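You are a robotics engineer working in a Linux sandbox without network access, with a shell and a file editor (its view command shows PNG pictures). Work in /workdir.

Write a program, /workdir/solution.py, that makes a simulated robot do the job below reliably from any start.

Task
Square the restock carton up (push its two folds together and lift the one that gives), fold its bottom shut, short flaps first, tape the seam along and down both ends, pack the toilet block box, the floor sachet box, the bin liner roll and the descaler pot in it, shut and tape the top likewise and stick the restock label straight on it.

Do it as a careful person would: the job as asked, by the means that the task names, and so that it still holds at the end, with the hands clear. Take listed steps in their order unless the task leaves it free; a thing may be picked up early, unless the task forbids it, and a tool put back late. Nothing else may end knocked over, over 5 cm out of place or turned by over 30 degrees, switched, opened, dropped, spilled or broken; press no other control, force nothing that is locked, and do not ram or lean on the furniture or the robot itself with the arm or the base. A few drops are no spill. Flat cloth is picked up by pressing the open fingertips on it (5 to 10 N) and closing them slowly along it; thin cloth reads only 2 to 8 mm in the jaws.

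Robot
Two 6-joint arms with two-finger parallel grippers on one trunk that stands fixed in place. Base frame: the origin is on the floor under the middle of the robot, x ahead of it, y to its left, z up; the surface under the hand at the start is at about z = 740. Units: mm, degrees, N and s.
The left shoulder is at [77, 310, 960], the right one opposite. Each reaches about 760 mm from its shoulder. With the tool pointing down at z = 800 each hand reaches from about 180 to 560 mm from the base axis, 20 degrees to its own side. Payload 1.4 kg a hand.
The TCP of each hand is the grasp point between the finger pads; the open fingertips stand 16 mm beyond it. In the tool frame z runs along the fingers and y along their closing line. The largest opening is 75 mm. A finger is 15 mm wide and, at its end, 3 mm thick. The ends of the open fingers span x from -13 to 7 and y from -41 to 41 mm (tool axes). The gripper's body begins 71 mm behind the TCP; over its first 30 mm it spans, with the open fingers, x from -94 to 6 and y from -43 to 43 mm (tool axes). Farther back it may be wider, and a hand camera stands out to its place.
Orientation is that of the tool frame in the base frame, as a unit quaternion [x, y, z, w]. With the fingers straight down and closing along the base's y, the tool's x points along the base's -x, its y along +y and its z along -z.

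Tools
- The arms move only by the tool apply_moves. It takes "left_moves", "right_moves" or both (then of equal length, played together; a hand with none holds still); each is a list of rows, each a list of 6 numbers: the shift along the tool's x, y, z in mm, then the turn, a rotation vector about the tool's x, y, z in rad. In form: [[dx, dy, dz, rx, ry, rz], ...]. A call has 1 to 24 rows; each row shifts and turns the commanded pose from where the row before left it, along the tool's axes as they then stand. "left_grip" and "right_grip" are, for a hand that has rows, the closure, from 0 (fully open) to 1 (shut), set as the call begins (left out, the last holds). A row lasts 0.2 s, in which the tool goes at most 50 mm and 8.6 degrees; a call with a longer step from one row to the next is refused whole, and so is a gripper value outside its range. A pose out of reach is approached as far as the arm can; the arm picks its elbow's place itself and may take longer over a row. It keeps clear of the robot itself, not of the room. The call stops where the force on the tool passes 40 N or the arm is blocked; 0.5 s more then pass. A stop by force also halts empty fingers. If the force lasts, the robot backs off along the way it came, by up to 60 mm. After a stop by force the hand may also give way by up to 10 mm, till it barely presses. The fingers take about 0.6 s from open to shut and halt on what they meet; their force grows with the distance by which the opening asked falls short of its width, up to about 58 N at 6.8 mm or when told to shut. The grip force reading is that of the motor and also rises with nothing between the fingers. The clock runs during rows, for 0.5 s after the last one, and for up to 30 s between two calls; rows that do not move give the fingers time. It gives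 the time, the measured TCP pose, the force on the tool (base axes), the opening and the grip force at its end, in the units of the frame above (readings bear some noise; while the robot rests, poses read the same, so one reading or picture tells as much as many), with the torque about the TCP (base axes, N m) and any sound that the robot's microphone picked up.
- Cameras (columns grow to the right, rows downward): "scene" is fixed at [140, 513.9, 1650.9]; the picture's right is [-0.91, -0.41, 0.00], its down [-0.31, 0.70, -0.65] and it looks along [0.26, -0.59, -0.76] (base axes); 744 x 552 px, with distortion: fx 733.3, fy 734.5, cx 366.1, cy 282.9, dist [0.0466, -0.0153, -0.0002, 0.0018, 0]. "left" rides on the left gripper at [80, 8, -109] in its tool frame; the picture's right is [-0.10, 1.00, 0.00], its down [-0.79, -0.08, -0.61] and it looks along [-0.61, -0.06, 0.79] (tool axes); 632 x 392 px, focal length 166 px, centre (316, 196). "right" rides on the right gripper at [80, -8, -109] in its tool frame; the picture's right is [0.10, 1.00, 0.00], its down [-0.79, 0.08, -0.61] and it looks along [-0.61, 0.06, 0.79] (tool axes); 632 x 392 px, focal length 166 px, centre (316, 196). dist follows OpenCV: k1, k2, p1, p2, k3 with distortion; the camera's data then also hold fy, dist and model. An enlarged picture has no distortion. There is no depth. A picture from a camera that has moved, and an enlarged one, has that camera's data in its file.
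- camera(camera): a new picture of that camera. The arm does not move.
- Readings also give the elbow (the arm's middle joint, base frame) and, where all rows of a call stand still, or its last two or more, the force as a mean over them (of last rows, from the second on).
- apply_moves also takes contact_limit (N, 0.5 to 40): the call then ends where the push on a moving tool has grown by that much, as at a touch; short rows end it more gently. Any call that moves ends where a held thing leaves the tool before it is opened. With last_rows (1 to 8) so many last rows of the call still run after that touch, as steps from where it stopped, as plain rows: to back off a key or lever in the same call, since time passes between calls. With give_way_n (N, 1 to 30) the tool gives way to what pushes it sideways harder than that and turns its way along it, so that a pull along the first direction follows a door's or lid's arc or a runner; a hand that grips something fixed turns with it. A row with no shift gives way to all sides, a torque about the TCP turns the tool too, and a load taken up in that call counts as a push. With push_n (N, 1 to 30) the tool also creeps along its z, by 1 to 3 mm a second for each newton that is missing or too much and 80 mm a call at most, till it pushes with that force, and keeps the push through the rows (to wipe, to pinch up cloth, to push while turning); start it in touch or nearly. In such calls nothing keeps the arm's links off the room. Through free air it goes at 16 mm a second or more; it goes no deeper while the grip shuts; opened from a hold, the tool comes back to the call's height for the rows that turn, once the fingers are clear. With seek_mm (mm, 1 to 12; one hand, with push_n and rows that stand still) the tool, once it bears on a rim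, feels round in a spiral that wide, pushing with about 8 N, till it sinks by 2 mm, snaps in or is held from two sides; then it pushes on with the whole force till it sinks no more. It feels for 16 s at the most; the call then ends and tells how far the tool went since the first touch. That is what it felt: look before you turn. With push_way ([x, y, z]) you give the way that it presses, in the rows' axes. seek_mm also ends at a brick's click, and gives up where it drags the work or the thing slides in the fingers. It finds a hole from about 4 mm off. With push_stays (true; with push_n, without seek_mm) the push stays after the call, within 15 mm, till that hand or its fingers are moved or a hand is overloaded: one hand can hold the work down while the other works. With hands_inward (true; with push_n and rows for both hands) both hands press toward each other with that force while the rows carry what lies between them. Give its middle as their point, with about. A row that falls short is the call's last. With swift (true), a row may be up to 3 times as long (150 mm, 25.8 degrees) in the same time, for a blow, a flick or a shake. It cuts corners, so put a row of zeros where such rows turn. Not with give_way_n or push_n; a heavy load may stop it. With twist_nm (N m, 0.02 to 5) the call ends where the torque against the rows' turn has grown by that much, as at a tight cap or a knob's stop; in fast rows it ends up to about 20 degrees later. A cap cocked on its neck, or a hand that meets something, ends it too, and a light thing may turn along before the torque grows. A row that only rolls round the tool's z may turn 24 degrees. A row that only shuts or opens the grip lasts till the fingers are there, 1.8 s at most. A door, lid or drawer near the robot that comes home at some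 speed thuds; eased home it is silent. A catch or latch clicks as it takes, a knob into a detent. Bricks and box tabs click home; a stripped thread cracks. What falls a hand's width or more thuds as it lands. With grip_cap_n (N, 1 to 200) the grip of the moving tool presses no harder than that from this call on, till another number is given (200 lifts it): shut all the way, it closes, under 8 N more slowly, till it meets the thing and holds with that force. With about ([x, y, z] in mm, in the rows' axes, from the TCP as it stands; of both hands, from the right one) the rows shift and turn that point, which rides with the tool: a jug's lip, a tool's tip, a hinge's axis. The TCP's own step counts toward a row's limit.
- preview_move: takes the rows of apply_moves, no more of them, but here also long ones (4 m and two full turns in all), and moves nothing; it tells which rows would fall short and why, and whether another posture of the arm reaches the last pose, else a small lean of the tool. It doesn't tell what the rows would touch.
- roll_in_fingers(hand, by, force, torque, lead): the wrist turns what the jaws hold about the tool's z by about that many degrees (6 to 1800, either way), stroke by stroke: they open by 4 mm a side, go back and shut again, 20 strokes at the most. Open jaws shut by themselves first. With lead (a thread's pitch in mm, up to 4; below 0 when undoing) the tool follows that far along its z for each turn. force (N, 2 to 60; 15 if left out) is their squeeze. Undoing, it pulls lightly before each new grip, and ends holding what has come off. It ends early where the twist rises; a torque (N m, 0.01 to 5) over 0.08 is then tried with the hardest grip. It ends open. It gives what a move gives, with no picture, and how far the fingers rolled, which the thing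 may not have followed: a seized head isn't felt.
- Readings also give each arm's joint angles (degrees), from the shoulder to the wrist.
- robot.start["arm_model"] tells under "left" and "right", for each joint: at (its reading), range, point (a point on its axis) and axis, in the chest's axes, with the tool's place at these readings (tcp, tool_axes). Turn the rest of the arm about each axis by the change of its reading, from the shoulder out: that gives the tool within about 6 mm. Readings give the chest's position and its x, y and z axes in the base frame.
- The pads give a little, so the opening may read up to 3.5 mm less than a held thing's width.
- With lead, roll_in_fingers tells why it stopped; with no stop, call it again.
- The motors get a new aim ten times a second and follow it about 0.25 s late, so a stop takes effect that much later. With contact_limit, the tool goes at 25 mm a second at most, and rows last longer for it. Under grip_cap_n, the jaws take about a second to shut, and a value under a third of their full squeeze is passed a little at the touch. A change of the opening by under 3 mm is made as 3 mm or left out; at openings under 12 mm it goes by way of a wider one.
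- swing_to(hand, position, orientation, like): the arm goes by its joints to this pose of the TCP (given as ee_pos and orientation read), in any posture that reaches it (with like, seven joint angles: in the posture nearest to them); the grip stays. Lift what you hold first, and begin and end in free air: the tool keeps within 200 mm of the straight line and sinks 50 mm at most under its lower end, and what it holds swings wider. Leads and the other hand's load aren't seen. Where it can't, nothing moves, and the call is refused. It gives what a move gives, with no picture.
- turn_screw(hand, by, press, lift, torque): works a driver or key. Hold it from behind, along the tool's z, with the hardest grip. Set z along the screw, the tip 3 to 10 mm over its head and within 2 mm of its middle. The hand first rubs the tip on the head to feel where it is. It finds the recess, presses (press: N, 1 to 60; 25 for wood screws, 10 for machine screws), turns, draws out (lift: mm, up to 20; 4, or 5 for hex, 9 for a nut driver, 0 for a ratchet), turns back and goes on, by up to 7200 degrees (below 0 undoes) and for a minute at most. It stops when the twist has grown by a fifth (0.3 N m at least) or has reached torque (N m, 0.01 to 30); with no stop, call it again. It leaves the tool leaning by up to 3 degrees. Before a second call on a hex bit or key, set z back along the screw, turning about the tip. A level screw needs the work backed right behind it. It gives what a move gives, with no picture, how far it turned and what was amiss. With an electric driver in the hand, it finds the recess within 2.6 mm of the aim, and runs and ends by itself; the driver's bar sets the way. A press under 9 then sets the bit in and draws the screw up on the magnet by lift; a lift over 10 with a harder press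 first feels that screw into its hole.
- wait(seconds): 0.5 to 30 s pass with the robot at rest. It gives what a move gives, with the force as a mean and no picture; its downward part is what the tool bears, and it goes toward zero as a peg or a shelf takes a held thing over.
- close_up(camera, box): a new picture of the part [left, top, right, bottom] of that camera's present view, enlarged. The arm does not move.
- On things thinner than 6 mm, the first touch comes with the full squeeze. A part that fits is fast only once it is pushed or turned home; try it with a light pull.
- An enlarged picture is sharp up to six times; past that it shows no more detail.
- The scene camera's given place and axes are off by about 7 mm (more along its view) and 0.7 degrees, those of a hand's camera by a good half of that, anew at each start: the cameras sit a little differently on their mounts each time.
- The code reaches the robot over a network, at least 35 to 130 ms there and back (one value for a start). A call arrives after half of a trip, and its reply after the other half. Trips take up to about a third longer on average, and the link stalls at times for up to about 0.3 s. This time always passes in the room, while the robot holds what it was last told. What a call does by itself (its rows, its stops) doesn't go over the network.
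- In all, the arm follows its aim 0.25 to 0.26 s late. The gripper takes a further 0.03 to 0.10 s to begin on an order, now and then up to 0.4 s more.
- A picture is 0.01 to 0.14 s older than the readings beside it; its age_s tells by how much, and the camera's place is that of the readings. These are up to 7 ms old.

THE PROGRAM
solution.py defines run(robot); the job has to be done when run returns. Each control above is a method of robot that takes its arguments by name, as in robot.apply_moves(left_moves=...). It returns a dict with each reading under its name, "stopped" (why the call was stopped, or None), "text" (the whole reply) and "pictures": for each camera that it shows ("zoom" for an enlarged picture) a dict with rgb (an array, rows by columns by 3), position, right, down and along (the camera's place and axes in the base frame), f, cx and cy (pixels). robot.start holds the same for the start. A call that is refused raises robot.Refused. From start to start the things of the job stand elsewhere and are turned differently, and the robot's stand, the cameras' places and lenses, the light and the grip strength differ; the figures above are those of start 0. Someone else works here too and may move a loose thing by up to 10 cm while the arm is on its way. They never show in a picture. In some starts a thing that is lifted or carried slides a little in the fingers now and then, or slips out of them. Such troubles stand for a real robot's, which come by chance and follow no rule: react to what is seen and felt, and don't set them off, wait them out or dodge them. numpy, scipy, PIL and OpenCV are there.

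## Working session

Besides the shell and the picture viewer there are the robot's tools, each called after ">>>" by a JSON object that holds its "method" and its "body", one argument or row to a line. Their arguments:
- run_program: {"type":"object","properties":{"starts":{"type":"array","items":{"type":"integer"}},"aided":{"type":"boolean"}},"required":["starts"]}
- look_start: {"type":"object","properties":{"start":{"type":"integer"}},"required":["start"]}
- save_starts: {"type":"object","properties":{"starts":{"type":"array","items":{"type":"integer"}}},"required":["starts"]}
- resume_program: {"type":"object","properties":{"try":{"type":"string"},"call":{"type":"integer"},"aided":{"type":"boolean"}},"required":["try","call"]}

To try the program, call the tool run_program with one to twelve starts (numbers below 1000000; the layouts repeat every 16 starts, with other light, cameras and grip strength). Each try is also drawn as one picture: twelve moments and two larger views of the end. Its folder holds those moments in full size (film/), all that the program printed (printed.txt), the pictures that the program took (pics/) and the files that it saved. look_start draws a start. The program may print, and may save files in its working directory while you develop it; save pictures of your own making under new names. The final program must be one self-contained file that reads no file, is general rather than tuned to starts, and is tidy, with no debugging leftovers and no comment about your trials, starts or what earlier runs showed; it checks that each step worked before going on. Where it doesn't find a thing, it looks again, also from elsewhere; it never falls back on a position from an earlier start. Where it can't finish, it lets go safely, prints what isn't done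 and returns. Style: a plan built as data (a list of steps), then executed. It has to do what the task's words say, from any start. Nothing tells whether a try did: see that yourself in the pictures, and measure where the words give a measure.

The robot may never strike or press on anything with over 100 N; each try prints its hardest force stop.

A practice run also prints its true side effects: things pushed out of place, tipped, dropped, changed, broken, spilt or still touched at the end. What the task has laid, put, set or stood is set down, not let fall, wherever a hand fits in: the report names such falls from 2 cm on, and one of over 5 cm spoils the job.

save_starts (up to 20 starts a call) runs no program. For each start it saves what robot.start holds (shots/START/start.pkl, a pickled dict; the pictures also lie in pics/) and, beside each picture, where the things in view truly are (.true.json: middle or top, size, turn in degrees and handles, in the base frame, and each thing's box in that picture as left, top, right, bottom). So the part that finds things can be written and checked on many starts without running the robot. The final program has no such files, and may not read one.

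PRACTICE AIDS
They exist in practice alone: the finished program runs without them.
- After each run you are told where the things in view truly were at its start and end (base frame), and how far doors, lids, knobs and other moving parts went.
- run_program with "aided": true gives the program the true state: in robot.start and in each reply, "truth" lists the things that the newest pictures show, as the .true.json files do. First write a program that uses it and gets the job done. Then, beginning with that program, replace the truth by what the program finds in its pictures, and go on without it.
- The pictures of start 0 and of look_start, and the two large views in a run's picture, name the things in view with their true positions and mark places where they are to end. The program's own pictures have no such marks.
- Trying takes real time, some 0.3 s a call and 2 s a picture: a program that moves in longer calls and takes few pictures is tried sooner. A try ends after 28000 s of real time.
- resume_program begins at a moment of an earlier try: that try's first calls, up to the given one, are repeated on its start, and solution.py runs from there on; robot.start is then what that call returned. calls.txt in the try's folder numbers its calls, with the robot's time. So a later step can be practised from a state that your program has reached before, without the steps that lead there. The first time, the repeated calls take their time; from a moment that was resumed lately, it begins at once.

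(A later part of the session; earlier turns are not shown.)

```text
truly, at the end (base frame, mm): restock carton middle [583.0, -106.0, 792.0], turned -81.0 degrees; toilet block box middle [537.0, -85.0, 767.0], turned 101.0 degrees; restock carton inside top [497.0, -119.0, 748.0], turned -81.0 degrees; floor sachet box middle [547.0, -183.0, 765.0], turned -69.0 degrees; descaler pot middle [482.0, -191.0, 768.0], turned -64.0 degrees; restock label middle [484.0, -119.0, 845.0], turned -83.0 degrees; red tape gun middle [489.0, -609.0, 769.0], turned 14.0 degrees; restock carton right top flap middle [508.0, -200.0, 839.0], turned to 89.7 degrees (shut 90.0, open 0.0); restock carton right wall middle [516.0, -243.0, 792.0], turned to 87.7 degrees (shut 90.0, open 0.0); restock carton back top flap middle [455.0, -132.0, 843.0], turned to 89.9 degrees (shut 90.0, open 0.0); restock carton back wall middle [412.0, -138.0, 792.0], turned to 92.3 degrees (shut 90.0, open 0.0); restock carton back bottom flap middle [455.0, -132.0, 742.0], turned to 90.0 degrees (shut 90.0, open 0.0); restock carton front top flap middle [540.0, -112.0, 843.0], turned to 89.7 degrees (shut 90.0, open 0.0)
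truly, parts that move: restock carton front bottom flap turns from 90 (shut) to 0 (open) degrees: 0 at the start, -45.7 to 90.3 on the way, 90 at the end; restock carton left bottom flap turns from 90 (shut) to 0 (open) degrees: 0 at the start, 0 to 133.1 on the way, 89.7 at the end; restock carton back bottom flap turns from 90 (shut) to 0 (open) degrees: 0 at the start, -43.8 to 90.3 on the way, 90 at the end; restock carton left wall turns from 90 (shut) to 0 (open) degrees: 2 at the start, 2 to 135 on the way, 87.7 at the end; restock carton back wall turns from 90 (shut) to 0 (open) degrees: 178 at the start, 45 to 178 on the way, 92.3 at the end; restock carton left top flap turns from 90 (shut) to 0 (open) degrees: 0 at the start, 0 to 125.5 on the way, 89.7 at the end; restock carton front top flap turns from 90 (shut) to 0 (open) degrees: 0 at the start, -26.9 to 89.7 on the way, 89.7 at the end; restock carton back top flap turns from 90 (shut) to 0 (open) degrees: 0 at the start, -44.7 to 90.3 on the way, 89.9 at the end
0 s: find the things
58 s: make room for the carton
114 s: square the carton up
200 s: stand it bottom up
241 s: lay the tape gun ready
263 s: spread the long bottom flaps
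Could not spread the long bottom flaps: the flap is not in the jaws.
310 s: spread the long bottom flaps
Could not spread the long bottom flaps: the robot stopped: stopped in row 3 (right hand): the held thing left the tool; the commanded pose is now the measured one.
369 s: spread the long bottom flaps
416 s: fold the short bottom flaps in
470 s: bend the near bottom flap over them
513 s: shut the near bottom flap
538 s: bend the far bottom flap
563 s: shut the far bottom flap
578 s: tape the bottom
689 s: lay the carton on its side
754 s: stand it on its bottom
811 s: spread the long top flaps
Could not spread the long top flaps: the flap is not in the jaws.
865 s: spread the long top flaps
920 s: pack the toilet block box
1022 s: pack the floor sachet box
1080 s: pack the bin liner roll
1180 s: pack the descaler pot
1246 s: lay the tape gun ready
1246 s: spread the long top flaps
1246 s: fold the short top flaps in
1276 s: bend the near top flap over them
1320 s: shut the near top flap
1341 s: bend the far top flap
1364 s: shut the far top flap
1381 s: tape the top
1488 s: put the tape gun back
1509 s: turn the carton for the label
1540 s: peel the label off
1562 s: lay the label on the carton
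1587 s: press the label down
1648 s: draw the hands clear
The job is done.

start 101: the program ran to its end; ended at 1634 s after 710 calls; force stops 0; side effects: none; picture: runs/078_start101/film.png
truly, at the start (base frame, mm): restock carton middle [327.0, -169.0, 742.0], turned -147.0 degrees; toilet block box middle [483.0, 9.0, 760.0], turned -18.0 degrees; restock carton inside top [302.0, -131.0, 828.0], turned -147.0 degrees; floor sachet box middle [623.0, 205.0, 758.0], turned -138.0 degrees; bin liner roll middle [642.0, -16.0, 758.0], turned -151.0 degrees; descaler pot middle [421.0, 92.0, 760.0], turned 120.0 degrees; restock label middle [727.0, -107.0, 815.0], turned -164.0 degrees; restock carton left wall middle [356.0, -149.0, 749.0], turned to 2.0 degrees (shut 90.0, open 0.0); restock carton left bottom flap middle [307.0, -74.0, 749.0], turned to 0.0 degrees (shut 90.0, open 0.0); restock carton front bottom flap middle [275.0, -90.0, 742.0], turned to 0.0 degrees (shut 90.0, open 0.0); restock carton back wall middle [184.0, -261.0, 752.0], turned to 178.0 degrees (shut 90.0, open 0.0); restock carton left top flap middle [405.0, -225.0, 749.0], turned to 0.0 degrees (shut 90.0, open 0.0); restock carton front top flap middle [378.0, -247.0, 742.0], turned to 0.0 degrees (shut 90.0, open 0.0); restock carton back bottom flap middle [133.0, -183.0, 752.0], turned to 0.0 degrees (shut 90.0, open 0.0); restock carton back top flap middle [236.0, -340.0, 752.0], turned to 0.0 degrees (shut 90.0, open 0.0); carton leaflet middle [493.0, -480.0, 873.0], turned -135.0 degrees
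truly, at the end (base frame, mm): restock carton middle [527.0, -131.0, 792.0], turned -96.0 degrees; toilet block box middle [485.0, -77.0, 767.0], turned -93.0 degrees; restock carton inside top [440.0, -122.0, 748.0], turned -96.0 degrees; bin liner roll middle [420.0, -91.0, 765.0], turned -94.0 degrees; descaler pot middle [412.0, -182.0, 768.0], turned 12.0 degrees; restock label middle [430.0, -124.0, 845.0], turned -95.0 degrees; carton leaflet middle [496.0, -499.0, 873.0], turned -135.0 degrees; red tape gun middle [149.0, -574.0, 769.0], turned -48.0 degrees; restock carton right wall middle [427.0, -246.0, 792.0], turned to 87.7 degrees (shut 90.0, open 0.0); restock carton right top flap middle [430.0, -203.0, 839.0], turned to 89.7 degrees (shut 90.0, open 0.0); restock carton back top flap middle [396.0, -124.0, 843.0], turned to 89.9 degrees (shut 90.0, open 0.0); restock carton back wall middle [353.0, -119.0, 792.0], turned to 92.3 degrees (shut 90.0, open 0.0); restock carton front top flap middle [484.0, -127.0, 843.0], turned to 90.0 degrees (shut 90.0, open 0.0); restock carton back bottom flap middle [396.0, -124.0, 742.0], turned to 90.0 degrees (shut 90.0, open 0.0)
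truly, parts that move: restock carton left wall turns from 90 (shut) to 0 (open) degrees: 2 at the start, 2 to 135 on the way, 87.7 at the end; restock carton left bottom flap turns from 90 (shut) to 0 (open) degrees: 0 at the start, 0 to 131.3 on the way, 89.7 at the end; restock carton front bottom flap turns from 90 (shut) to 0 (open) degrees: 0 at the start, -43.7 to 90.3 on the way, 90 at the end; restock carton back wall turns from 90 (shut) to 0 (open) degrees: 178 at the start, 45 to 178 on the way, 92.3 at the end; restock carton left top flap turns from 90 (shut) to 0 (open) degrees: 0 at the start, 0 to 126.2 on the way, 89.7 at the end; restock carton front top flap turns from 90 (shut) to 0 (open) degrees: 0 at the start, -37.3 to 90 on the way, 90 at the end; restock carton back bottom flap turns from 90 (shut) to 0 (open) degrees: 0 at the start, -38.1 to 90.3 on the way, 90 at the end; restock carton back top flap turns from 90 (shut) to 0 (open) degrees: 0 at the start, -42.8 to 90.3 on the way, 89.9 at the end
0 s: find the things
59 s: make room for the carton
279 s: square the carton up
343 s: stand it bottom up
377 s: lay the tape gun ready
402 s: spread the long bottom flaps
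436 s: fold the short bottom flaps in
483 s: bend the near bottom flap over them
529 s: shut the near bottom flap
552 s: bend the far bottom flap
576 s: shut the far bottom flap
592 s: tape the bottom
724 s: lay the carton on its side
794 s: stand it on its bottom
835 s: spread the long top flaps
875 s: pack the toilet block box
930 s: pack the floor sachet box
986 s: pack the bin liner roll
Could not pack the bin liner roll: the bin liner roll was not where it had been.
1031 s: pack the bin liner roll
Could not pack the bin liner roll: the robot stopped: stopped in row 5 (right hand): the held thing left the tool; the commanded pose is now the measured one.
1089 s: pack the bin liner roll
1135 s: pack the descaler pot
1184 s: lay the tape gun ready
1184 s: spread the long top flaps
1184 s: fold the short top flaps in
1220 s: bend the near top flap over them
1267 s: shut the near top flap
1288 s: bend the far top flap
1312 s: shut the far top flap
1330 s: tape the top
1460 s: put the tape gun back
1481 s: turn the carton for the label
1515 s: peel the label off
1538 s: lay the label on the carton
1566 s: press the label down
1630 s: draw the hands clear
The job is done.

start 102: the program ran to its end; ended at 1091 s after 517 calls; force stops 0; side effects: floor sachet box was let fall 3 cm into its place; picture: runs/078_start102/film.png
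truly, at the start (base frame, mm): restock carton middle [501.0, -135.0, 742.0], turned -79.0 degrees; toilet block box middle [502.0, 60.0, 760.0], turned -27.0 degrees; restock carton inside top [458.0, -144.0, 828.0], turned -79.0 degrees; floor sachet box middle [576.0, 195.0, 758.0], turned 142.0 degrees; bin liner roll middle [429.0, 190.0, 758.0], turned -56.0 degrees; descaler pot middle [636.0, 92.0, 760.0], turned 126.0 degrees; restock label middle [726.0, 149.0, 815.0], turned -87.0 degrees; restock carton left bottom flap middle [406.0, -118.0, 749.0], turned to 0.0 degrees (shut 90.0, open 0.0); restock carton front bottom flap middle [409.0, -153.0, 742.0], turned to 0.0 degrees (shut 90.0, open 0.0); restock carton left wall middle [495.0, -101.0, 749.0], turned to 2.0 degrees (shut 90.0, open 0.0); restock carton back bottom flap middle [442.0, -320.0, 752.0], turned to 0.0 degrees (shut 90.0, open 0.0); restock carton right bottom flap middle [452.0, -354.0, 745.0], turned to -0.0 degrees (shut 90.0, open 0.0); restock carton left top flap middle [583.0, -84.0, 749.0], turned to 0.0 degrees (shut 90.0, open 0.0); restock carton back wall middle [534.0, -302.0, 752.0], turned to 178.0 degrees (shut 90.0, open 0.0); restock carton front top flap middle [593.0, -117.0, 742.0], turned to 0.0 degrees (shut 90.0, open 0.0); restock carton right wall middle [540.0, -337.0, 745.0], turned to 2.0 degrees (shut 90.0, open 0.0)
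truly, at the end (base frame, mm): restock carton middle [549.0, -107.0, 792.0], turned -79.0 degrees; toilet block box middle [492.0, -71.0, 767.0], turned 101.0 degrees; restock carton inside top [464.0, -124.0, 748.0], turned -79.0 degrees; floor sachet box middle [635.0, 150.0, 779.0], turned 101.0 degrees; bin liner roll middle [527.0, -320.0, 758.0], turned 179.0 degrees; restock label middle [726.0, 149.0, 815.0], turned -87.0 degrees; restock carton right top flap middle [488.0, -246.0, 882.0], turned to -0.0 degrees (shut 90.0, open 0.0); restock carton back top flap middle [367.0, -149.0, 884.0], turned to -18.0 degrees (shut 90.0, open 0.0); restock carton right wall middle [488.0, -247.0, 792.0], turned to 87.8 degrees (shut 90.0, open 0.0); restock carton front top flap middle [558.0, -105.0, 885.0], turned to -12.8 degrees (shut 90.0, open 0.0); restock carton back wall middle [380.0, -147.0, 792.0], turned to 92.2 degrees (shut 90.0, open 0.0); restock carton right bottom flap middle [478.0, -204.0, 745.0], turned to 89.8 degrees (shut 90.0, open 0.0); restock carton back bottom flap middle [422.0, -138.0, 742.0], turned to 90.0 degrees (shut 90.0, open 0.0); restock carton left top flap middle [441.0, -7.0, 882.0], turned to 0.0 degrees (shut 90.0, open 0.0); restock carton front bottom flap middle [507.0, -116.0, 742.0], turned to 90.0 degrees (shut 90.0, open 0.0); restock carton left bottom flap middle [451.0, -49.0, 745.0], turned to 89.8 degrees (shut 90.0, open 0.0)
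truly, parts that move: restock carton left bottom flap turns from 90 (shut) to 0 (open) degrees: 0 at the start, 0 to 132.1 on the way, 89.8 at the end; restock carton front bottom flap turns from 90 (shut) to 0 (open) degrees: 0 at the start, -44.2 to 90.3 on the way, 90 at the end; restock carton left wall turns from 90 (shut) to 0 (open) degrees: 2 at the start, 2 to 135 on the way, 87.8 at the end; restock carton back bottom flap turns from 90 (shut) to 0 (open) degrees: 0 at the start, -24.3 to 90.3 on the way, 90 at the end; restock carton right bottom flap turns from 90 (shut) to 0 (open) degrees: -0 at the start, -0 to 136 on the way, 89.8 at the end; restock carton left top flap turns from 90 (shut) to 0 (open) degrees: 0 at the start, 0 to 0 on the way, 0 at the end; restock carton back wall turns from 90 (shut) to 0 (open) degrees: 178 at the start, 45 to 178 on the way, 92.2 at the end; restock carton front top flap turns from 90 (shut) to 0 (open) degrees: 0 at the start, -33.3 to 2 on the way, -12.8 at the end
0 s: find the things
59 s: make room for the carton
115 s: square the carton up
207 s: stand it bottom up
242 s: lay the tape gun ready
266 s: spread the long bottom flaps
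298 s: fold the short bottom flaps in
340 s: bend the near bottom flap over them
386 s: shut the near bottom flap
410 s: bend the far bottom flap
436 s: shut the far bottom flap
454 s: tape the bottom
560 s: lay the carton on its side
624 s: stand it on its bottom
662 s: spread the long top flaps
716 s: pack the toilet block box
832 s: pack the floor sachet box
Could not pack the floor sachet box: the robot stopped: stopped in row 5 (left hand): the held thing left the tool; the commanded pose is now the measured one.
While letting go: the floor sachet box is not to be found.
While letting go: the floor sachet box is not to be found.
While letting go: the floor sachet box is not to be found.
943 s: pack the floor sachet box
Could not pack the floor sachet box: the floor sachet box is not to be found.
1004 s: pack the floor sachet box
Could not pack the floor sachet box: no hand can bring the floor sachet box into the carton.
1057 s: pack the floor sachet box
Could not pack the floor sachet box: no hand can bring the floor sachet box into the carton.
1074 s: pack the floor sachet box
Could not pack the floor sachet box: no hand can bring the floor sachet box into the carton.
Not done: pack the floor sachet box; pack the bin liner roll; pack the descaler pot; lay the tape gun ready; spread the long top flaps; fold the short top flaps in; bend the near top flap over them; shut the near top flap; bend the far top flap; shut the far top flap; tape the top; put the tape gun back; turn the carton for the label; peel the label off; lay the label on the carton; press the label down; draw the hands clear.

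start 103: the program ran to its end; ended at 1415 s after 642 calls; force stops 0; side effects: none; picture: runs/078_start103/film.png
truly, at the start (base frame, mm): toilet block box middle [365.0, 351.0, 760.0], turned -37.0 degrees; restock carton inside top [425.0, -35.0, 828.0], turned -90.0 degrees; floor sachet box middle [362.0, 162.0, 758.0], turned 135.0 degrees; bin liner roll middle [390.0, 265.0, 758.0], turned 1.0 degrees; descaler pot middle [559.0, 176.0, 760.0], turned 116.0 degrees; restock label middle [645.0, 215.0, 815.0], turned -90.0 degrees; restock carton front bottom flap middle [376.0, -35.0, 742.0], turned to 0.0 degrees (shut 90.0, open 0.0); restock carton left bottom flap middle [380.0, 0.0, 749.0], turned to 0.0 degrees (shut 90.0, open 0.0); restock carton back bottom flap middle [376.0, -205.0, 752.0], turned to 0.0 degrees (shut 90.0, open 0.0); restock carton left wall middle [470.0, 0.0, 749.0], turned to 2.0 degrees (shut 90.0, open 0.0); restock carton right bottom flap middle [380.0, -240.0, 745.0], turned to -0.0 degrees (shut 90.0, open 0.0); restock carton back wall middle [470.0, -205.0, 752.0], turned to 178.0 degrees (shut 90.0, open 0.0); restock carton right wall middle [470.0, -240.0, 745.0], turned to 2.0 degrees (shut 90.0, open 0.0); restock carton left top flap middle [560.0, 0.0, 749.0], turned to 0.0 degrees (shut 90.0, open 0.0); restock carton front top flap middle [564.0, -35.0, 742.0], turned to 0.0 degrees (shut 90.0, open 0.0); restock carton back top flap middle [564.0, -205.0, 752.0], turned to 0.0 degrees (shut 90.0, open 0.0)
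truly, at the end (base frame, mm): restock carton middle [561.0, -108.0, 792.0], turned -81.0 degrees; toilet block box middle [508.0, -67.0, 767.0], turned 103.0 degrees; restock carton inside top [475.0, -121.0, 748.0], turned -81.0 degrees; floor sachet box middle [535.0, -168.0, 765.0], turned 111.0 degrees; bin liner roll middle [446.0, -90.0, 765.0], turned 99.0 degrees; descaler pot middle [474.0, -191.0, 768.0], turned 39.0 degrees; restock label middle [466.0, -123.0, 845.0], turned -81.0 degrees; red tape gun middle [498.0, -474.0, 769.0], turned 10.0 degrees; restock carton right top flap middle [487.0, -202.0, 839.0], turned to 89.7 degrees (shut 90.0, open 0.0); restock carton right wall middle [495.0, -245.0, 792.0], turned to 87.7 degrees (shut 90.0, open 0.0); restock carton back top flap middle [433.0, -135.0, 843.0], turned to 90.0 degrees (shut 90.0, open 0.0); restock carton back wall middle [390.0, -141.0, 792.0], turned to 92.3 degrees (shut 90.0, open 0.0); restock carton back bottom flap middle [433.0, -135.0, 742.0], turned to 90.0 degrees (shut 90.0, open 0.0); restock carton front top flap middle [518.0, -114.0, 843.0], turned to 90.0 degrees (shut 90.0, open 0.0)
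truly, parts that move: restock carton front bottom flap turns from 90 (shut) to 0 (open) degrees: 0 at the start, -44.7 to 90.3 on the way, 90 at the end; restock carton left bottom flap turns from 90 (shut) to 0 (open) degrees: 0 at the start, 0 to 131.4 on the way, 89.7 at the end; restock carton back bottom flap turns from 90 (shut) to 0 (open) degrees: 0 at the start, -34.8 to 90 on the way, 90 at the end; restock carton left wall turns from 90 (shut) to 0 (open) degrees: 2 at the start, 2 to 135 on the way, 87.7 at the end; restock carton right bottom flap turns from 90 (shut) to 0 (open) degrees: -0 at the start, -0 to 133.4 on the way, 89.7 at the end; restock carton back wall turns from 90 (shut) to 0 (open) degrees: 178 at the start, 45 to 178 on the way, 92.3 at the end; restock carton right wall turns from 90 (shut) to 0 (open) degrees: 2 at the start, 2 to 135 on the way, 87.7 at the end; restock carton left top flap turns from 90 (shut) to 0 (open) degrees: 0 at the start, 0 to 126.2 on the way, 89.7 at the end
0 s: find the things
57 s: make room for the carton
Could not make room for the carton: the descaler pot was not where it had been.
117 s: make room for the carton
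141 s: square the carton up
226 s: stand it bottom up
262 s: lay the tape gun ready
282 s: spread the long bottom flaps
332 s: fold the short bottom flaps in
376 s: bend the near bottom flap over them
421 s: shut the near bottom flap
446 s: bend the far bottom flap
470 s: shut the far bottom flap
486 s: tape the bottom
590 s: lay the carton on its side
654 s: stand it on its bottom
704 s: spread the long top flaps
740 s: pack the toilet block box
832 s: pack the floor sachet box
880 s: pack the bin liner roll
974 s: pack the descaler pot
1017 s: lay the tape gun ready
1017 s: spread the long top flaps
1017 s: fold the short top flaps in
1046 s: bend the near top flap over them
1088 s: shut the near top flap
1107 s: bend the far top flap
1130 s: shut the far top flap
1146 s: tape the top
1250 s: put the tape gun back
1272 s: turn the carton for the label
1300 s: peel the label off
1324 s: lay the label on the carton
1350 s: press the label down
1410 s: draw the hands clear
The job is done.

start 104: the program ran to its end; ended at 1380 s after 628 calls; force stops 0; side effects: none; picture: runs/078_start104/film.png
truly, at the start (base frame, mm): toilet block box middle [419.0, 19.0, 760.0], turned 143.0 degrees; restock carton inside top [441.0, -170.0, 828.0], turned -97.0 degrees; floor sachet box middle [599.0, 65.0, 758.0], turned 126.0 degrees; bin liner roll middle [377.0, 199.0, 758.0], turned -83.0 degrees; descaler pot middle [454.0, 117.0, 760.0], turned -105.0 degrees; restock label middle [725.0, 60.0, 815.0], turned -61.0 degrees; restock carton front bottom flap middle [393.0, -164.0, 742.0], turned to 0.0 degrees (shut 90.0, open 0.0); restock carton left bottom flap middle [401.0, -130.0, 749.0], turned to 0.0 degrees (shut 90.0, open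 0.0); restock carton back bottom flap middle [371.0, -333.0, 752.0], turned to 0.0 degrees (shut 90.0, open 0.0); restock carton left wall middle [490.0, -141.0, 749.0], turned to 2.0 degrees (shut 90.0, open 0.0); restock carton right bottom flap middle [371.0, -368.0, 745.0], turned to -0.0 degrees (shut 90.0, open 0.0); restock carton back wall middle [464.0, -344.0, 752.0], turned to 178.0 degrees (shut 90.0, open 0.0); restock carton right wall middle [460.0, -379.0, 745.0], turned to 2.0 degrees (shut 90.0, open 0.0); restock carton left top flap middle [579.0, -152.0, 749.0], turned to 0.0 degrees (shut 90.0, open 0.0); restock carton front top flap middle [579.0, -188.0, 742.0], turned to 0.0 degrees (shut 90.0, open 0.0); restock carton back top flap middle [557.0, -356.0, 752.0], turned to 0.0 degrees (shut 90.0, open 0.0)
truly, at the end (base frame, mm): restock carton middle [541.0, -48.0, 792.0], turned -42.0 degrees; toilet block box middle [483.0, -55.0, 767.0], turned -42.0 degrees; restock carton inside top [483.0, -112.0, 748.0], turned -42.0 degrees; floor sachet box middle [560.0, -113.0, 765.0], turned 136.0 degrees; bin liner roll middle [436.0, -104.0, 765.0], turned -40.0 degrees; descaler pot middle [515.0, -160.0, 768.0], turned -100.0 degrees; restock label middle [472.0, -127.0, 845.0], turned -42.0 degrees; red tape gun middle [518.0, -550.0, 769.0], turned 13.0 degrees; restock carton back wall middle [430.0, -181.0, 792.0], turned to 92.2 degrees (shut 90.0, open 0.0); restock carton back top flap middle [459.0, -149.0, 843.0], turned to 90.0 degrees (shut 90.0, open 0.0); restock carton right top flap middle [543.0, -168.0, 839.0], turned to 89.7 degrees (shut 90.0, open 0.0); restock carton back bottom flap middle [459.0, -149.0, 742.0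], turned to 90.0 degrees (shut 90.0, open 0.0); restock carton right wall middle [576.0, -196.0, 792.0], turned to 87.8 degrees (shut 90.0, open 0.0); restock carton left top flap middle [428.0, -61.0, 839.0], turned to 89.7 degrees (shut 90.0, open 0.0); tip board middle [40.0, 715.0, 749.0], turned 0.0 degrees
truly, parts that move: restock carton front bottom flap turns from 90 (shut) to 0 (open) degrees: 0 at the start, -44.5 to 90.3 on the way, 90 at the end; restock carton left bottom flap turns from 90 (shut) to 0 (open) degrees: 0 at the start, 0 to 134 on the way, 89.7 at the end; restock carton back bottom flap turns from 90 (shut) to 0 (open) degrees: 0 at the start, -35.4 to 90 on the way, 90 at the end; restock carton left wall turns from 90 (shut) to 0 (open) degrees: 2 at the start, 2 to 135 on the way, 87.8 at the end; restock carton right bottom flap turns from 90 (shut) to 0 (open) degrees: -0 at the start, -0 to 135.6 on the way, 89.7 at the end; restock carton back wall turns from 90 (shut) to 0 (open) degrees: 178 at the start, 45 to 178 on the way, 92.2 at the end; restock carton right wall turns from 90 (shut) to 0 (open) degrees: 2 at the start, 2 to 135 on the way, 87.8 at the end; restock carton left top flap turns from 90 (shut) to 0 (open) degrees: 0 at the start, 0 to 126.2 on the way, 89.7 at the end
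0 s: find the things
59 s: make room for the carton
145 s: square the carton up
209 s: stand it bottom up
244 s: lay the tape gun ready
266 s: spread the long bottom flaps
324 s: fold the short bottom flaps in
370 s: bend the near bottom flap over them
415 s: shut the near bottom flap
439 s: bend the far bottom flap
464 s: shut the far bottom flap
481 s: tape the bottom
586 s: lay the carton on its side
649 s: stand it on its bottom
693 s: spread the long top flaps
733 s: pack the toilet block box
784 s: pack the floor sachet box
Could not pack the floor sachet box: the jaws do not get down round the floor sachet box.
818 s: pack the floor sachet box
Could not pack the floor sachet box: the floor sachet box was not where it had been.
847 s: pack the floor sachet box
917 s: pack the bin liner roll
973 s: pack the descaler pot
1016 s: lay the tape gun ready
1016 s: spread the long top flaps
1016 s: fold the short top flaps in
1043 s: bend the near top flap over them
1086 s: shut the near top flap
1105 s: bend the far top flap
1129 s: shut the far top flap
1145 s: tape the top
1255 s: put the tape gun back
1277 s: turn the carton for the label
1277 s: peel the label off
1292 s: lay the label on the carton
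1320 s: press the label down
1374 s: draw the hands clear
The job is done.

start 105: the program ran to its end; ended at 1245 s after 586 calls; force stops 0; side effects: none; picture: runs/078_start105/film.png
truly, at the start (base frame, mm): restock carton middle [520.0, -235.0, 742.0], turned -90.0 degrees; toilet block box middle [388.0, -42.0, 760.0], turned -91.0 degrees; restock carton inside top [475.0, -235.0, 828.0], turned -90.0 degrees; floor sachet box middle [515.0, -21.0, 758.0], turned 132.0 degrees; bin liner roll middle [508.0, 161.0, 758.0], turned -145.0 degrees; descaler pot middle [609.0, 25.0, 760.0], turned 66.0 degrees; restock label middle [695.0, 15.0, 815.0], turned -90.0 degrees; restock carton left bottom flap middle [430.0, -200.0, 749.0], turned to 0.0 degrees (shut 90.0, open 0.0); restock carton front bottom flap middle [426.0, -235.0, 742.0], turned to 0.0 degrees (shut 90.0, open 0.0); restock carton back bottom flap middle [426.0, -405.0, 752.0], turned to 0.0 degrees (shut 90.0, open 0.0); restock carton left wall middle [520.0, -200.0, 749.0], turned to 2.0 degrees (shut 90.0, open 0.0); restock carton back wall middle [520.0, -405.0, 752.0], turned to 178.0 degrees (shut 90.0, open 0.0); restock carton left top flap middle [610.0, -200.0, 749.0], turned to 0.0 degrees (shut 90.0, open 0.0); restock carton front top flap middle [614.0, -235.0, 742.0], turned to 0.0 degrees (shut 90.0, open 0.0); restock carton back top flap middle [614.0, -405.0, 752.0], turned to 0.0 degrees (shut 90.0, open 0.0)
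truly, at the end (base frame, mm): restock carton middle [541.0, -59.0, 792.0], turned -45.0 degrees; toilet block box middle [474.0, -56.0, 767.0], turned 139.0 degrees; restock carton inside top [479.0, -121.0, 748.0], turned -45.0 degrees; floor sachet box middle [553.0, -126.0, 765.0], turned 143.0 degrees; bin liner roll middle [444.0, -119.0, 765.0], turned -45.0 degrees; descaler pot middle [511.0, -173.0, 768.0], turned 89.0 degrees; restock label middle [695.0, 15.0, 815.0], turned -90.0 degrees; restock carton back top flap middle [453.0, -156.0, 843.0], turned to 90.1 degrees (shut 90.0, open 0.0); restock carton back wall middle [422.0, -187.0, 792.0], turned to 92.2 degrees (shut 90.0, open 0.0); restock carton right top flap middle [536.0, -180.0, 839.0], turned to 90.0 degrees (shut 90.0, open 0.0); restock carton left top flap middle [427.0, -66.0, 839.0], turned to 90.0 degrees (shut 90.0, open 0.0); restock carton front top flap middle [510.0, -90.0, 843.0], turned to 90.3 degrees (shut 90.0, open 0.0); restock carton back bottom flap middle [453.0, -156.0, 742.0], turned to 90.0 degrees (shut 90.0, open 0.0); restock carton right wall middle [567.0, -209.0, 792.0], turned to 87.8 degrees (shut 90.0, open 0.0); restock carton left wall middle [395.0, -37.0, 792.0], turned to 87.8 degrees (shut 90.0, open 0.0); restock carton left bottom flap middle [427.0, -66.0, 745.0], turned to 89.7 degrees (shut 90.0, open 0.0)
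truly, parts that move: restock carton left bottom flap turns from 90 (shut) to 0 (open) degrees: 0 at the start, 0 to 132 on the way, 89.7 at the end; restock carton front bottom flap turns from 90 (shut) to 0 (open) degrees: 0 at the start, -43.7 to 90.3 on the way, 90 at the end; restock carton back bottom flap turns from 90 (shut) to 0 (open) degrees: 0 at the start, -37.1 to 90.3 on the way, 90 at the end; restock carton left wall turns from 90 (shut) to 0 (open) degrees: 2 at the start, 2 to 135 on the way, 87.8 at the end; restock carton back wall turns from 90 (shut) to 0 (open) degrees: 178 at the start, 45 to 178 on the way, 92.2 at the end; restock carton left top flap turns from 90 (shut) to 0 (open) degrees: 0 at the start, 0 to 126.2 on the way, 90 at the end; restock carton front top flap turns from 90 (shut) to 0 (open) degrees: 0 at the start, -37.3 to 90.3 on the way, 90.3 at the end; restock carton back top flap turns from 90 (shut) to 0 (open) degrees: 0 at the start, -43.6 to 90.3 on the way, 90.1 at the end
0 s: find the things
58 s: make room for the carton
Could not make room for the carton: the descaler pot was not where it had been.
162 s: make room for the carton
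162 s: square the carton up
225 s: stand it bottom up
262 s: lay the tape gun ready
285 s: spread the long bottom flaps
320 s: fold the short bottom flaps in
359 s: bend the near bottom flap over them
403 s: shut the near bottom flap
427 s: bend the far bottom flap
450 s: shut the far bottom flap
466 s: tape the bottom
570 s: lay the carton on its side
634 s: stand it on its bottom
674 s: spread the long top flaps
716 s: pack the toilet block box
757 s: pack the floor sachet box
808 s: pack the bin liner roll
879 s: pack the descaler pot
922 s: lay the tape gun ready
922 s: spread the long top flaps
922 s: fold the short top flaps in
950 s: bend the near top flap over them
994 s: shut the near top flap
1014 s: bend the far top flap
1036 s: shut the far top flap
1052 s: tape the top
1158 s: put the tape gun back
Could not put the tape gun back: the robot stopped: stopped in row 5 (right hand): the held thing left the tool; the commanded pose is now the measured one.
1193 s: put the tape gun back
Could not put the tape gun back: there is no place to put the tape gun.
1206 s: put the tape gun back
Could not put the tape gun back: there is no place to put the tape gun.
1219 s: put the tape gun back
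Could not put the tape gun back: there is no place to put the tape gun.
1232 s: put the tape gun back
Could not put the tape gun back: there is no place to put the tape gun.
Not done: put the tape gun back; turn the carton for the label; peel the label off; lay the label on the carton; press the label down; draw the hands clear.

start 106: the program ran to its end; ended at 1552 s after 714 calls; force stops 0; side effects: floor sachet box was let fall 2 cm into its place; picture: runs/078_start106/film.png
truly, at the start (base frame, mm): restock carton middle [452.0, -285.0, 742.0], turned -73.0 degrees; toilet block box middle [355.0, -53.0, 760.0], turned -99.0 degrees; restock carton inside top [409.0, -299.0, 828.0], turned -73.0 degrees; floor sachet box middle [501.0, 1.0, 758.0], turned 21.0 degrees; bin liner roll middle [421.0, 129.0, 758.0], turned 30.0 degrees; descaler pot middle [617.0, 158.0, 760.0], turned 140.0 degrees; restock label middle [647.0, -44.0, 815.0], turned -64.0 degrees; restock carton left bottom flap middle [356.0, -279.0, 749.0], turned to 0.0 degrees (shut 90.0, open 0.0); restock carton front bottom flap middle [362.0, -313.0, 742.0], turned to 0.0 degrees (shut 90.0, open 0.0); restock carton left wall middle [441.0, -252.0, 749.0], turned to 2.0 degrees (shut 90.0, open 0.0); restock carton left top flap middle [527.0, -225.0, 749.0], turned to 0.0 degrees (shut 90.0, open 0.0); restock carton front top flap middle [541.0, -257.0, 742.0], turned to 0.0 degrees (shut 90.0, open 0.0); restock carton back bottom flap middle [413.0, -476.0, 752.0], turned to 0.0 degrees (shut 90.0, open 0.0); restock carton back wall middle [502.0, -448.0, 752.0], turned to 178.0 degrees (shut 90.0, open 0.0); restock carton right bottom flap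 middle [427.0, -508.0, 745.0], turned to -0.0 degrees (shut 90.0, open 0.0); restock carton back top flap middle [592.0, -420.0, 752.0], turned to 0.0 degrees (shut 90.0, open 0.0)
truly, at the end (base frame, mm): restock carton middle [473.0, -167.0, 792.0], turned -85.0 degrees; toilet block box middle [424.0, -127.0, 767.0], turned 95.0 degrees; restock carton inside top [386.0, -175.0, 748.0], turned -85.0 degrees; floor sachet box middle [440.0, -227.0, 765.0], turned -77.0 degrees; bin liner roll middle [360.0, -141.0, 765.0], turned 97.0 degrees; restock label middle [376.0, -183.0, 845.0], turned -87.0 degrees; restock carton right top flap middle [392.0, -256.0, 839.0], turned to 89.7 degrees (shut 90.0, open 0.0); restock carton right wall middle [397.0, -299.0, 792.0], turned to 88.0 degrees (shut 90.0, open 0.0); restock carton back top flap middle [343.0, -184.0, 843.0], turned to 89.7 degrees (shut 90.0, open 0.0); restock carton back wall middle [300.0, -188.0, 792.0], turned to 92.0 degrees (shut 90.0, open 0.0); restock carton front top flap middle [430.0, -171.0, 843.0], turned to 89.7 degrees (shut 90.0, open 0.0); red tape gun middle [474.0, -648.0, 769.0], turned -1.0 degrees; restock carton back bottom flap middle [343.0, -184.0, 742.0], turned to 90.0 degrees (shut 90.0, open 0.0); restock carton left top flap middle [381.0, -99.0, 839.0], turned to 89.7 degrees (shut 90.0, open 0.0); restock carton front bottom flap middle [430.0, -171.0, 742.0], turned to 90.0 degrees (shut 90.0, open 0.0); restock carton left bottom flap middle [381.0, -99.0, 745.0], turned to 89.7 degrees (shut 90.0, open 0.0)
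truly, parts that move: restock carton left bottom flap turns from 90 (shut) to 0 (open) degrees: 0 at the start, 0 to 131.3 on the way, 89.7 at the end; restock carton front bottom flap turns from 90 (shut) to 0 (open) degrees: 0 at the start, -43.9 to 90.3 on the way, 90 at the end; restock carton left wall turns from 90 (shut) to 0 (open) degrees: 2 at the start, 2 to 135 on the way, 88 at the end; restock carton left top flap turns from 90 (shut) to 0 (open) degrees: 0 at the start, 0 to 126.3 on the way, 89.7 at the end; restock carton front top flap turns from 90 (shut) to 0 (open) degrees: 0 at the start, -37 to 89.8 on the way, 89.7 at the end; restock carton back bottom flap turns from 90 (shut) to 0 (open) degrees: 0 at the start, -47.1 to 90 on the way, 90 at the end; restock carton back wall turns from 90 (shut) to 0 (open) degrees: 178 at the start, 45 to 178 on the way, 92 at the end; restock carton right bottom flap turns from 90 (shut) to 0 (open) degrees: -0 at the start, -0.1 to 135 on the way, 89.7 at the end
0 s: find the things
57 s: make room for the carton
168 s: square the carton up
227 s: stand it bottom up
261 s: lay the tape gun ready
281 s: spread the long bottom flaps
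313 s: fold the short bottom flaps in
360 s: bend the near bottom flap over them
404 s: shut the near bottom flap
423 s: bend the far bottom flap
448 s: shut the far bottom flap
463 s: tape the bottom
573 s: lay the carton on its side
Could not lay the carton on its side: the robot stopped: stopped in row 6 (left hand): the arm was blocked (hand on something outside); the commanded pose is now the measured one.
645 s: lay the carton on its side
679 s: stand it on its bottom
720 s: spread the long top flaps
Could not spread the long top flaps: the flap is not in the jaws.
771 s: spread the long top flaps
Could not spread the long top flaps: the flap is not in the jaws.
819 s: spread the long top flaps
872 s: pack the toilet block box
919 s: pack the floor sachet box
Could not pack the floor sachet box: the floor sachet box was not where it had been.
946 s: pack the floor sachet box
1009 s: pack the bin liner roll
1045 s: pack the descaler pot
1088 s: lay the tape gun ready
1088 s: spread the long top flaps
1088 s: fold the short top flaps in
1114 s: bend the near top flap over them
1156 s: shut the near top flap
1178 s: bend the far top flap
1204 s: shut the far top flap
1220 s: tape the top
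1332 s: put the tape gun back
1354 s: turn the carton for the label
Could not turn the carton for the label: the carton has slipped from between the hands.
1400 s: turn the carton for the label
1433 s: peel the label off
1464 s: lay the label on the carton
1492 s: press the label down
1548 s: draw the hands clear
The job is done.

start 107: the program ran to its end; ended at 1412 s after 629 calls; force stops 0; side effects: none; picture: runs/078_start107/film.png
truly, at the start (base frame, mm): toilet block box middle [410.0, 25.0, 760.0], turned -13.0 degrees; restock carton inside top [465.0, -188.0, 828.0], turned -88.0 degrees; floor sachet box middle [549.0, 75.0, 758.0], turned 25.0 degrees; bin liner roll middle [408.0, 142.0, 758.0], turned 35.0 degrees; descaler pot middle [518.0, 255.0, 760.0], turned -44.0 degrees; restock label middle [749.0, 39.0, 815.0], turned -60.0 degrees; restock carton left bottom flap middle [418.0, -155.0, 749.0], turned to 0.0 degrees (shut 90.0, open 0.0); restock carton front bottom flap middle [416.0, -190.0, 742.0], turned to 0.0 degrees (shut 90.0, open 0.0); restock carton left wall middle [508.0, -151.0, 749.0], turned to 2.0 degrees (shut 90.0, open 0.0); restock carton back bottom flap middle [423.0, -360.0, 752.0], turned to 0.0 degrees (shut 90.0, open 0.0); restock carton right bottom flap middle [428.0, -395.0, 745.0], turned to -0.0 degrees (shut 90.0, open 0.0); restock carton back wall middle [517.0, -356.0, 752.0], turned to 178.0 degrees (shut 90.0, open 0.0); restock carton left top flap middle [598.0, -147.0, 749.0], turned to 0.0 degrees (shut 90.0, open 0.0); restock carton right wall middle [518.0, -391.0, 745.0], turned to 2.0 degrees (shut 90.0, open 0.0); restock carton front top flap middle [604.0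, -182.0, 742.0], turned to 0.0 degrees (shut 90.0, open 0.0); restock carton back top flap middle [610.0, -352.0, 752.0], turned to 0.0 degrees (shut 90.0, open 0.0)
truly, at the end (base frame, mm): restock carton middle [541.0, -146.0, 792.0], turned -82.0 degrees; toilet block box middle [489.0, -106.0, 767.0], turned 102.0 degrees; restock carton inside top [455.0, -159.0, 748.0], turned -82.0 degrees; floor sachet box middle [513.0, -214.0, 765.0], turned -71.0 degrees; bin liner roll middle [430.0, -138.0, 765.0], turned 102.0 degrees; restock label middle [441.0, -166.0, 845.0], turned -81.0 degrees; restock carton right top flap middle [465.0, -240.0, 839.0], turned to 89.7 degrees (shut 90.0, open 0.0); restock carton right wall middle [473.0, -283.0, 792.0], turned to 87.7 degrees (shut 90.0, open 0.0); restock carton back top flap middle [413.0, -172.0, 843.0], turned to 89.8 degrees (shut 90.0, open 0.0); restock carton back wall middle [370.0, -178.0, 792.0], turned to 92.3 degrees (shut 90.0, open 0.0); restock carton front top flap middle [498.0, -152.0, 843.0], turned to 89.7 degrees (shut 90.0, open 0.0); restock carton back bottom flap middle [413.0, -172.0, 742.0], turned to 90.0 degrees (shut 90.0, open 0.0); restock carton left top flap middle [446.0, -84.0, 839.0], turned to 89.7 degrees (shut 90.0, open 0.0); red tape gun middle [590.0, -658.0, 769.0], turned -2.0 degrees; restock carton front bottom flap middle [498.0, -152.0, 742.0], turned to 90.0 degrees (shut 90.0, open 0.0); tip board middle [40.0, 715.0, 749.0], turned 0.0 degrees
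truly, parts that move: restock carton left bottom flap turns from 90 (shut) to 0 (open) degrees: 0 at the start, 0 to 130.6 on the way, 89.7 at the end; restock carton front bottom flap turns from 90 (shut) to 0 (open) degrees: 0 at the start, -44.4 to 90.3 on the way, 90 at the end; restock carton left wall turns from 90 (shut) to 0 (open) degrees: 2 at the start, 2 to 135 on the way, 87.7 at the end; restock carton back bottom flap turns from 90 (shut) to 0 (open) degrees: 0 at the start, -33.6 to 90 on the way, 90 at the end; restock carton right bottom flap turns from 90 (shut) to 0 (open) degrees: -0 at the start, -0 to 134.3 on the way, 89.7 at the end; restock carton back wall turns from 90 (shut) to 0 (open) degrees: 178 at the start, 45 to 178 on the way, 92.3 at the end; restock carton left top flap turns from 90 (shut) to 0 (open) degrees: 0 at the start, 0 to 126.2 on the way, 89.7 at the end; restock carton right wall turns from 90 (shut) to 0 (open) degrees: 2 at the start, 2 to 135 on the way, 87.7 at the end
0 s: find the things
60 s: make room for the carton
145 s: square the carton up
211 s: stand it bottom up
250 s: lay the tape gun ready
273 s: spread the long bottom flaps
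312 s: fold the short bottom flaps in
364 s: bend the near bottom flap over them
408 s: shut the near bottom flap
431 s: bend the far bottom flap
456 s: shut the far bottom flap
472 s: tape the bottom
579 s: lay the carton on its side
642 s: stand it on its bottom
699 s: spread the long top flaps
752 s: pack the toilet block box
812 s: pack the floor sachet box
858 s: pack the bin liner roll
Could not pack the bin liner roll: the bin liner roll was not where it had been.
889 s: pack the bin liner roll
941 s: pack the descaler pot
985 s: lay the tape gun ready
985 s: spread the long top flaps
985 s: fold the short top flaps in
1013 s: bend the near top flap over them
1057 s: shut the near top flap
1076 s: bend the far top flap
1101 s: shut the far top flap
1118 s: tape the top
1235 s: put the tape gun back
1257 s: turn the carton for the label
1290 s: peel the label off
1320 s: lay the label on the carton
1351 s: press the label down
1407 s: draw the hands clear
The job is done.
```

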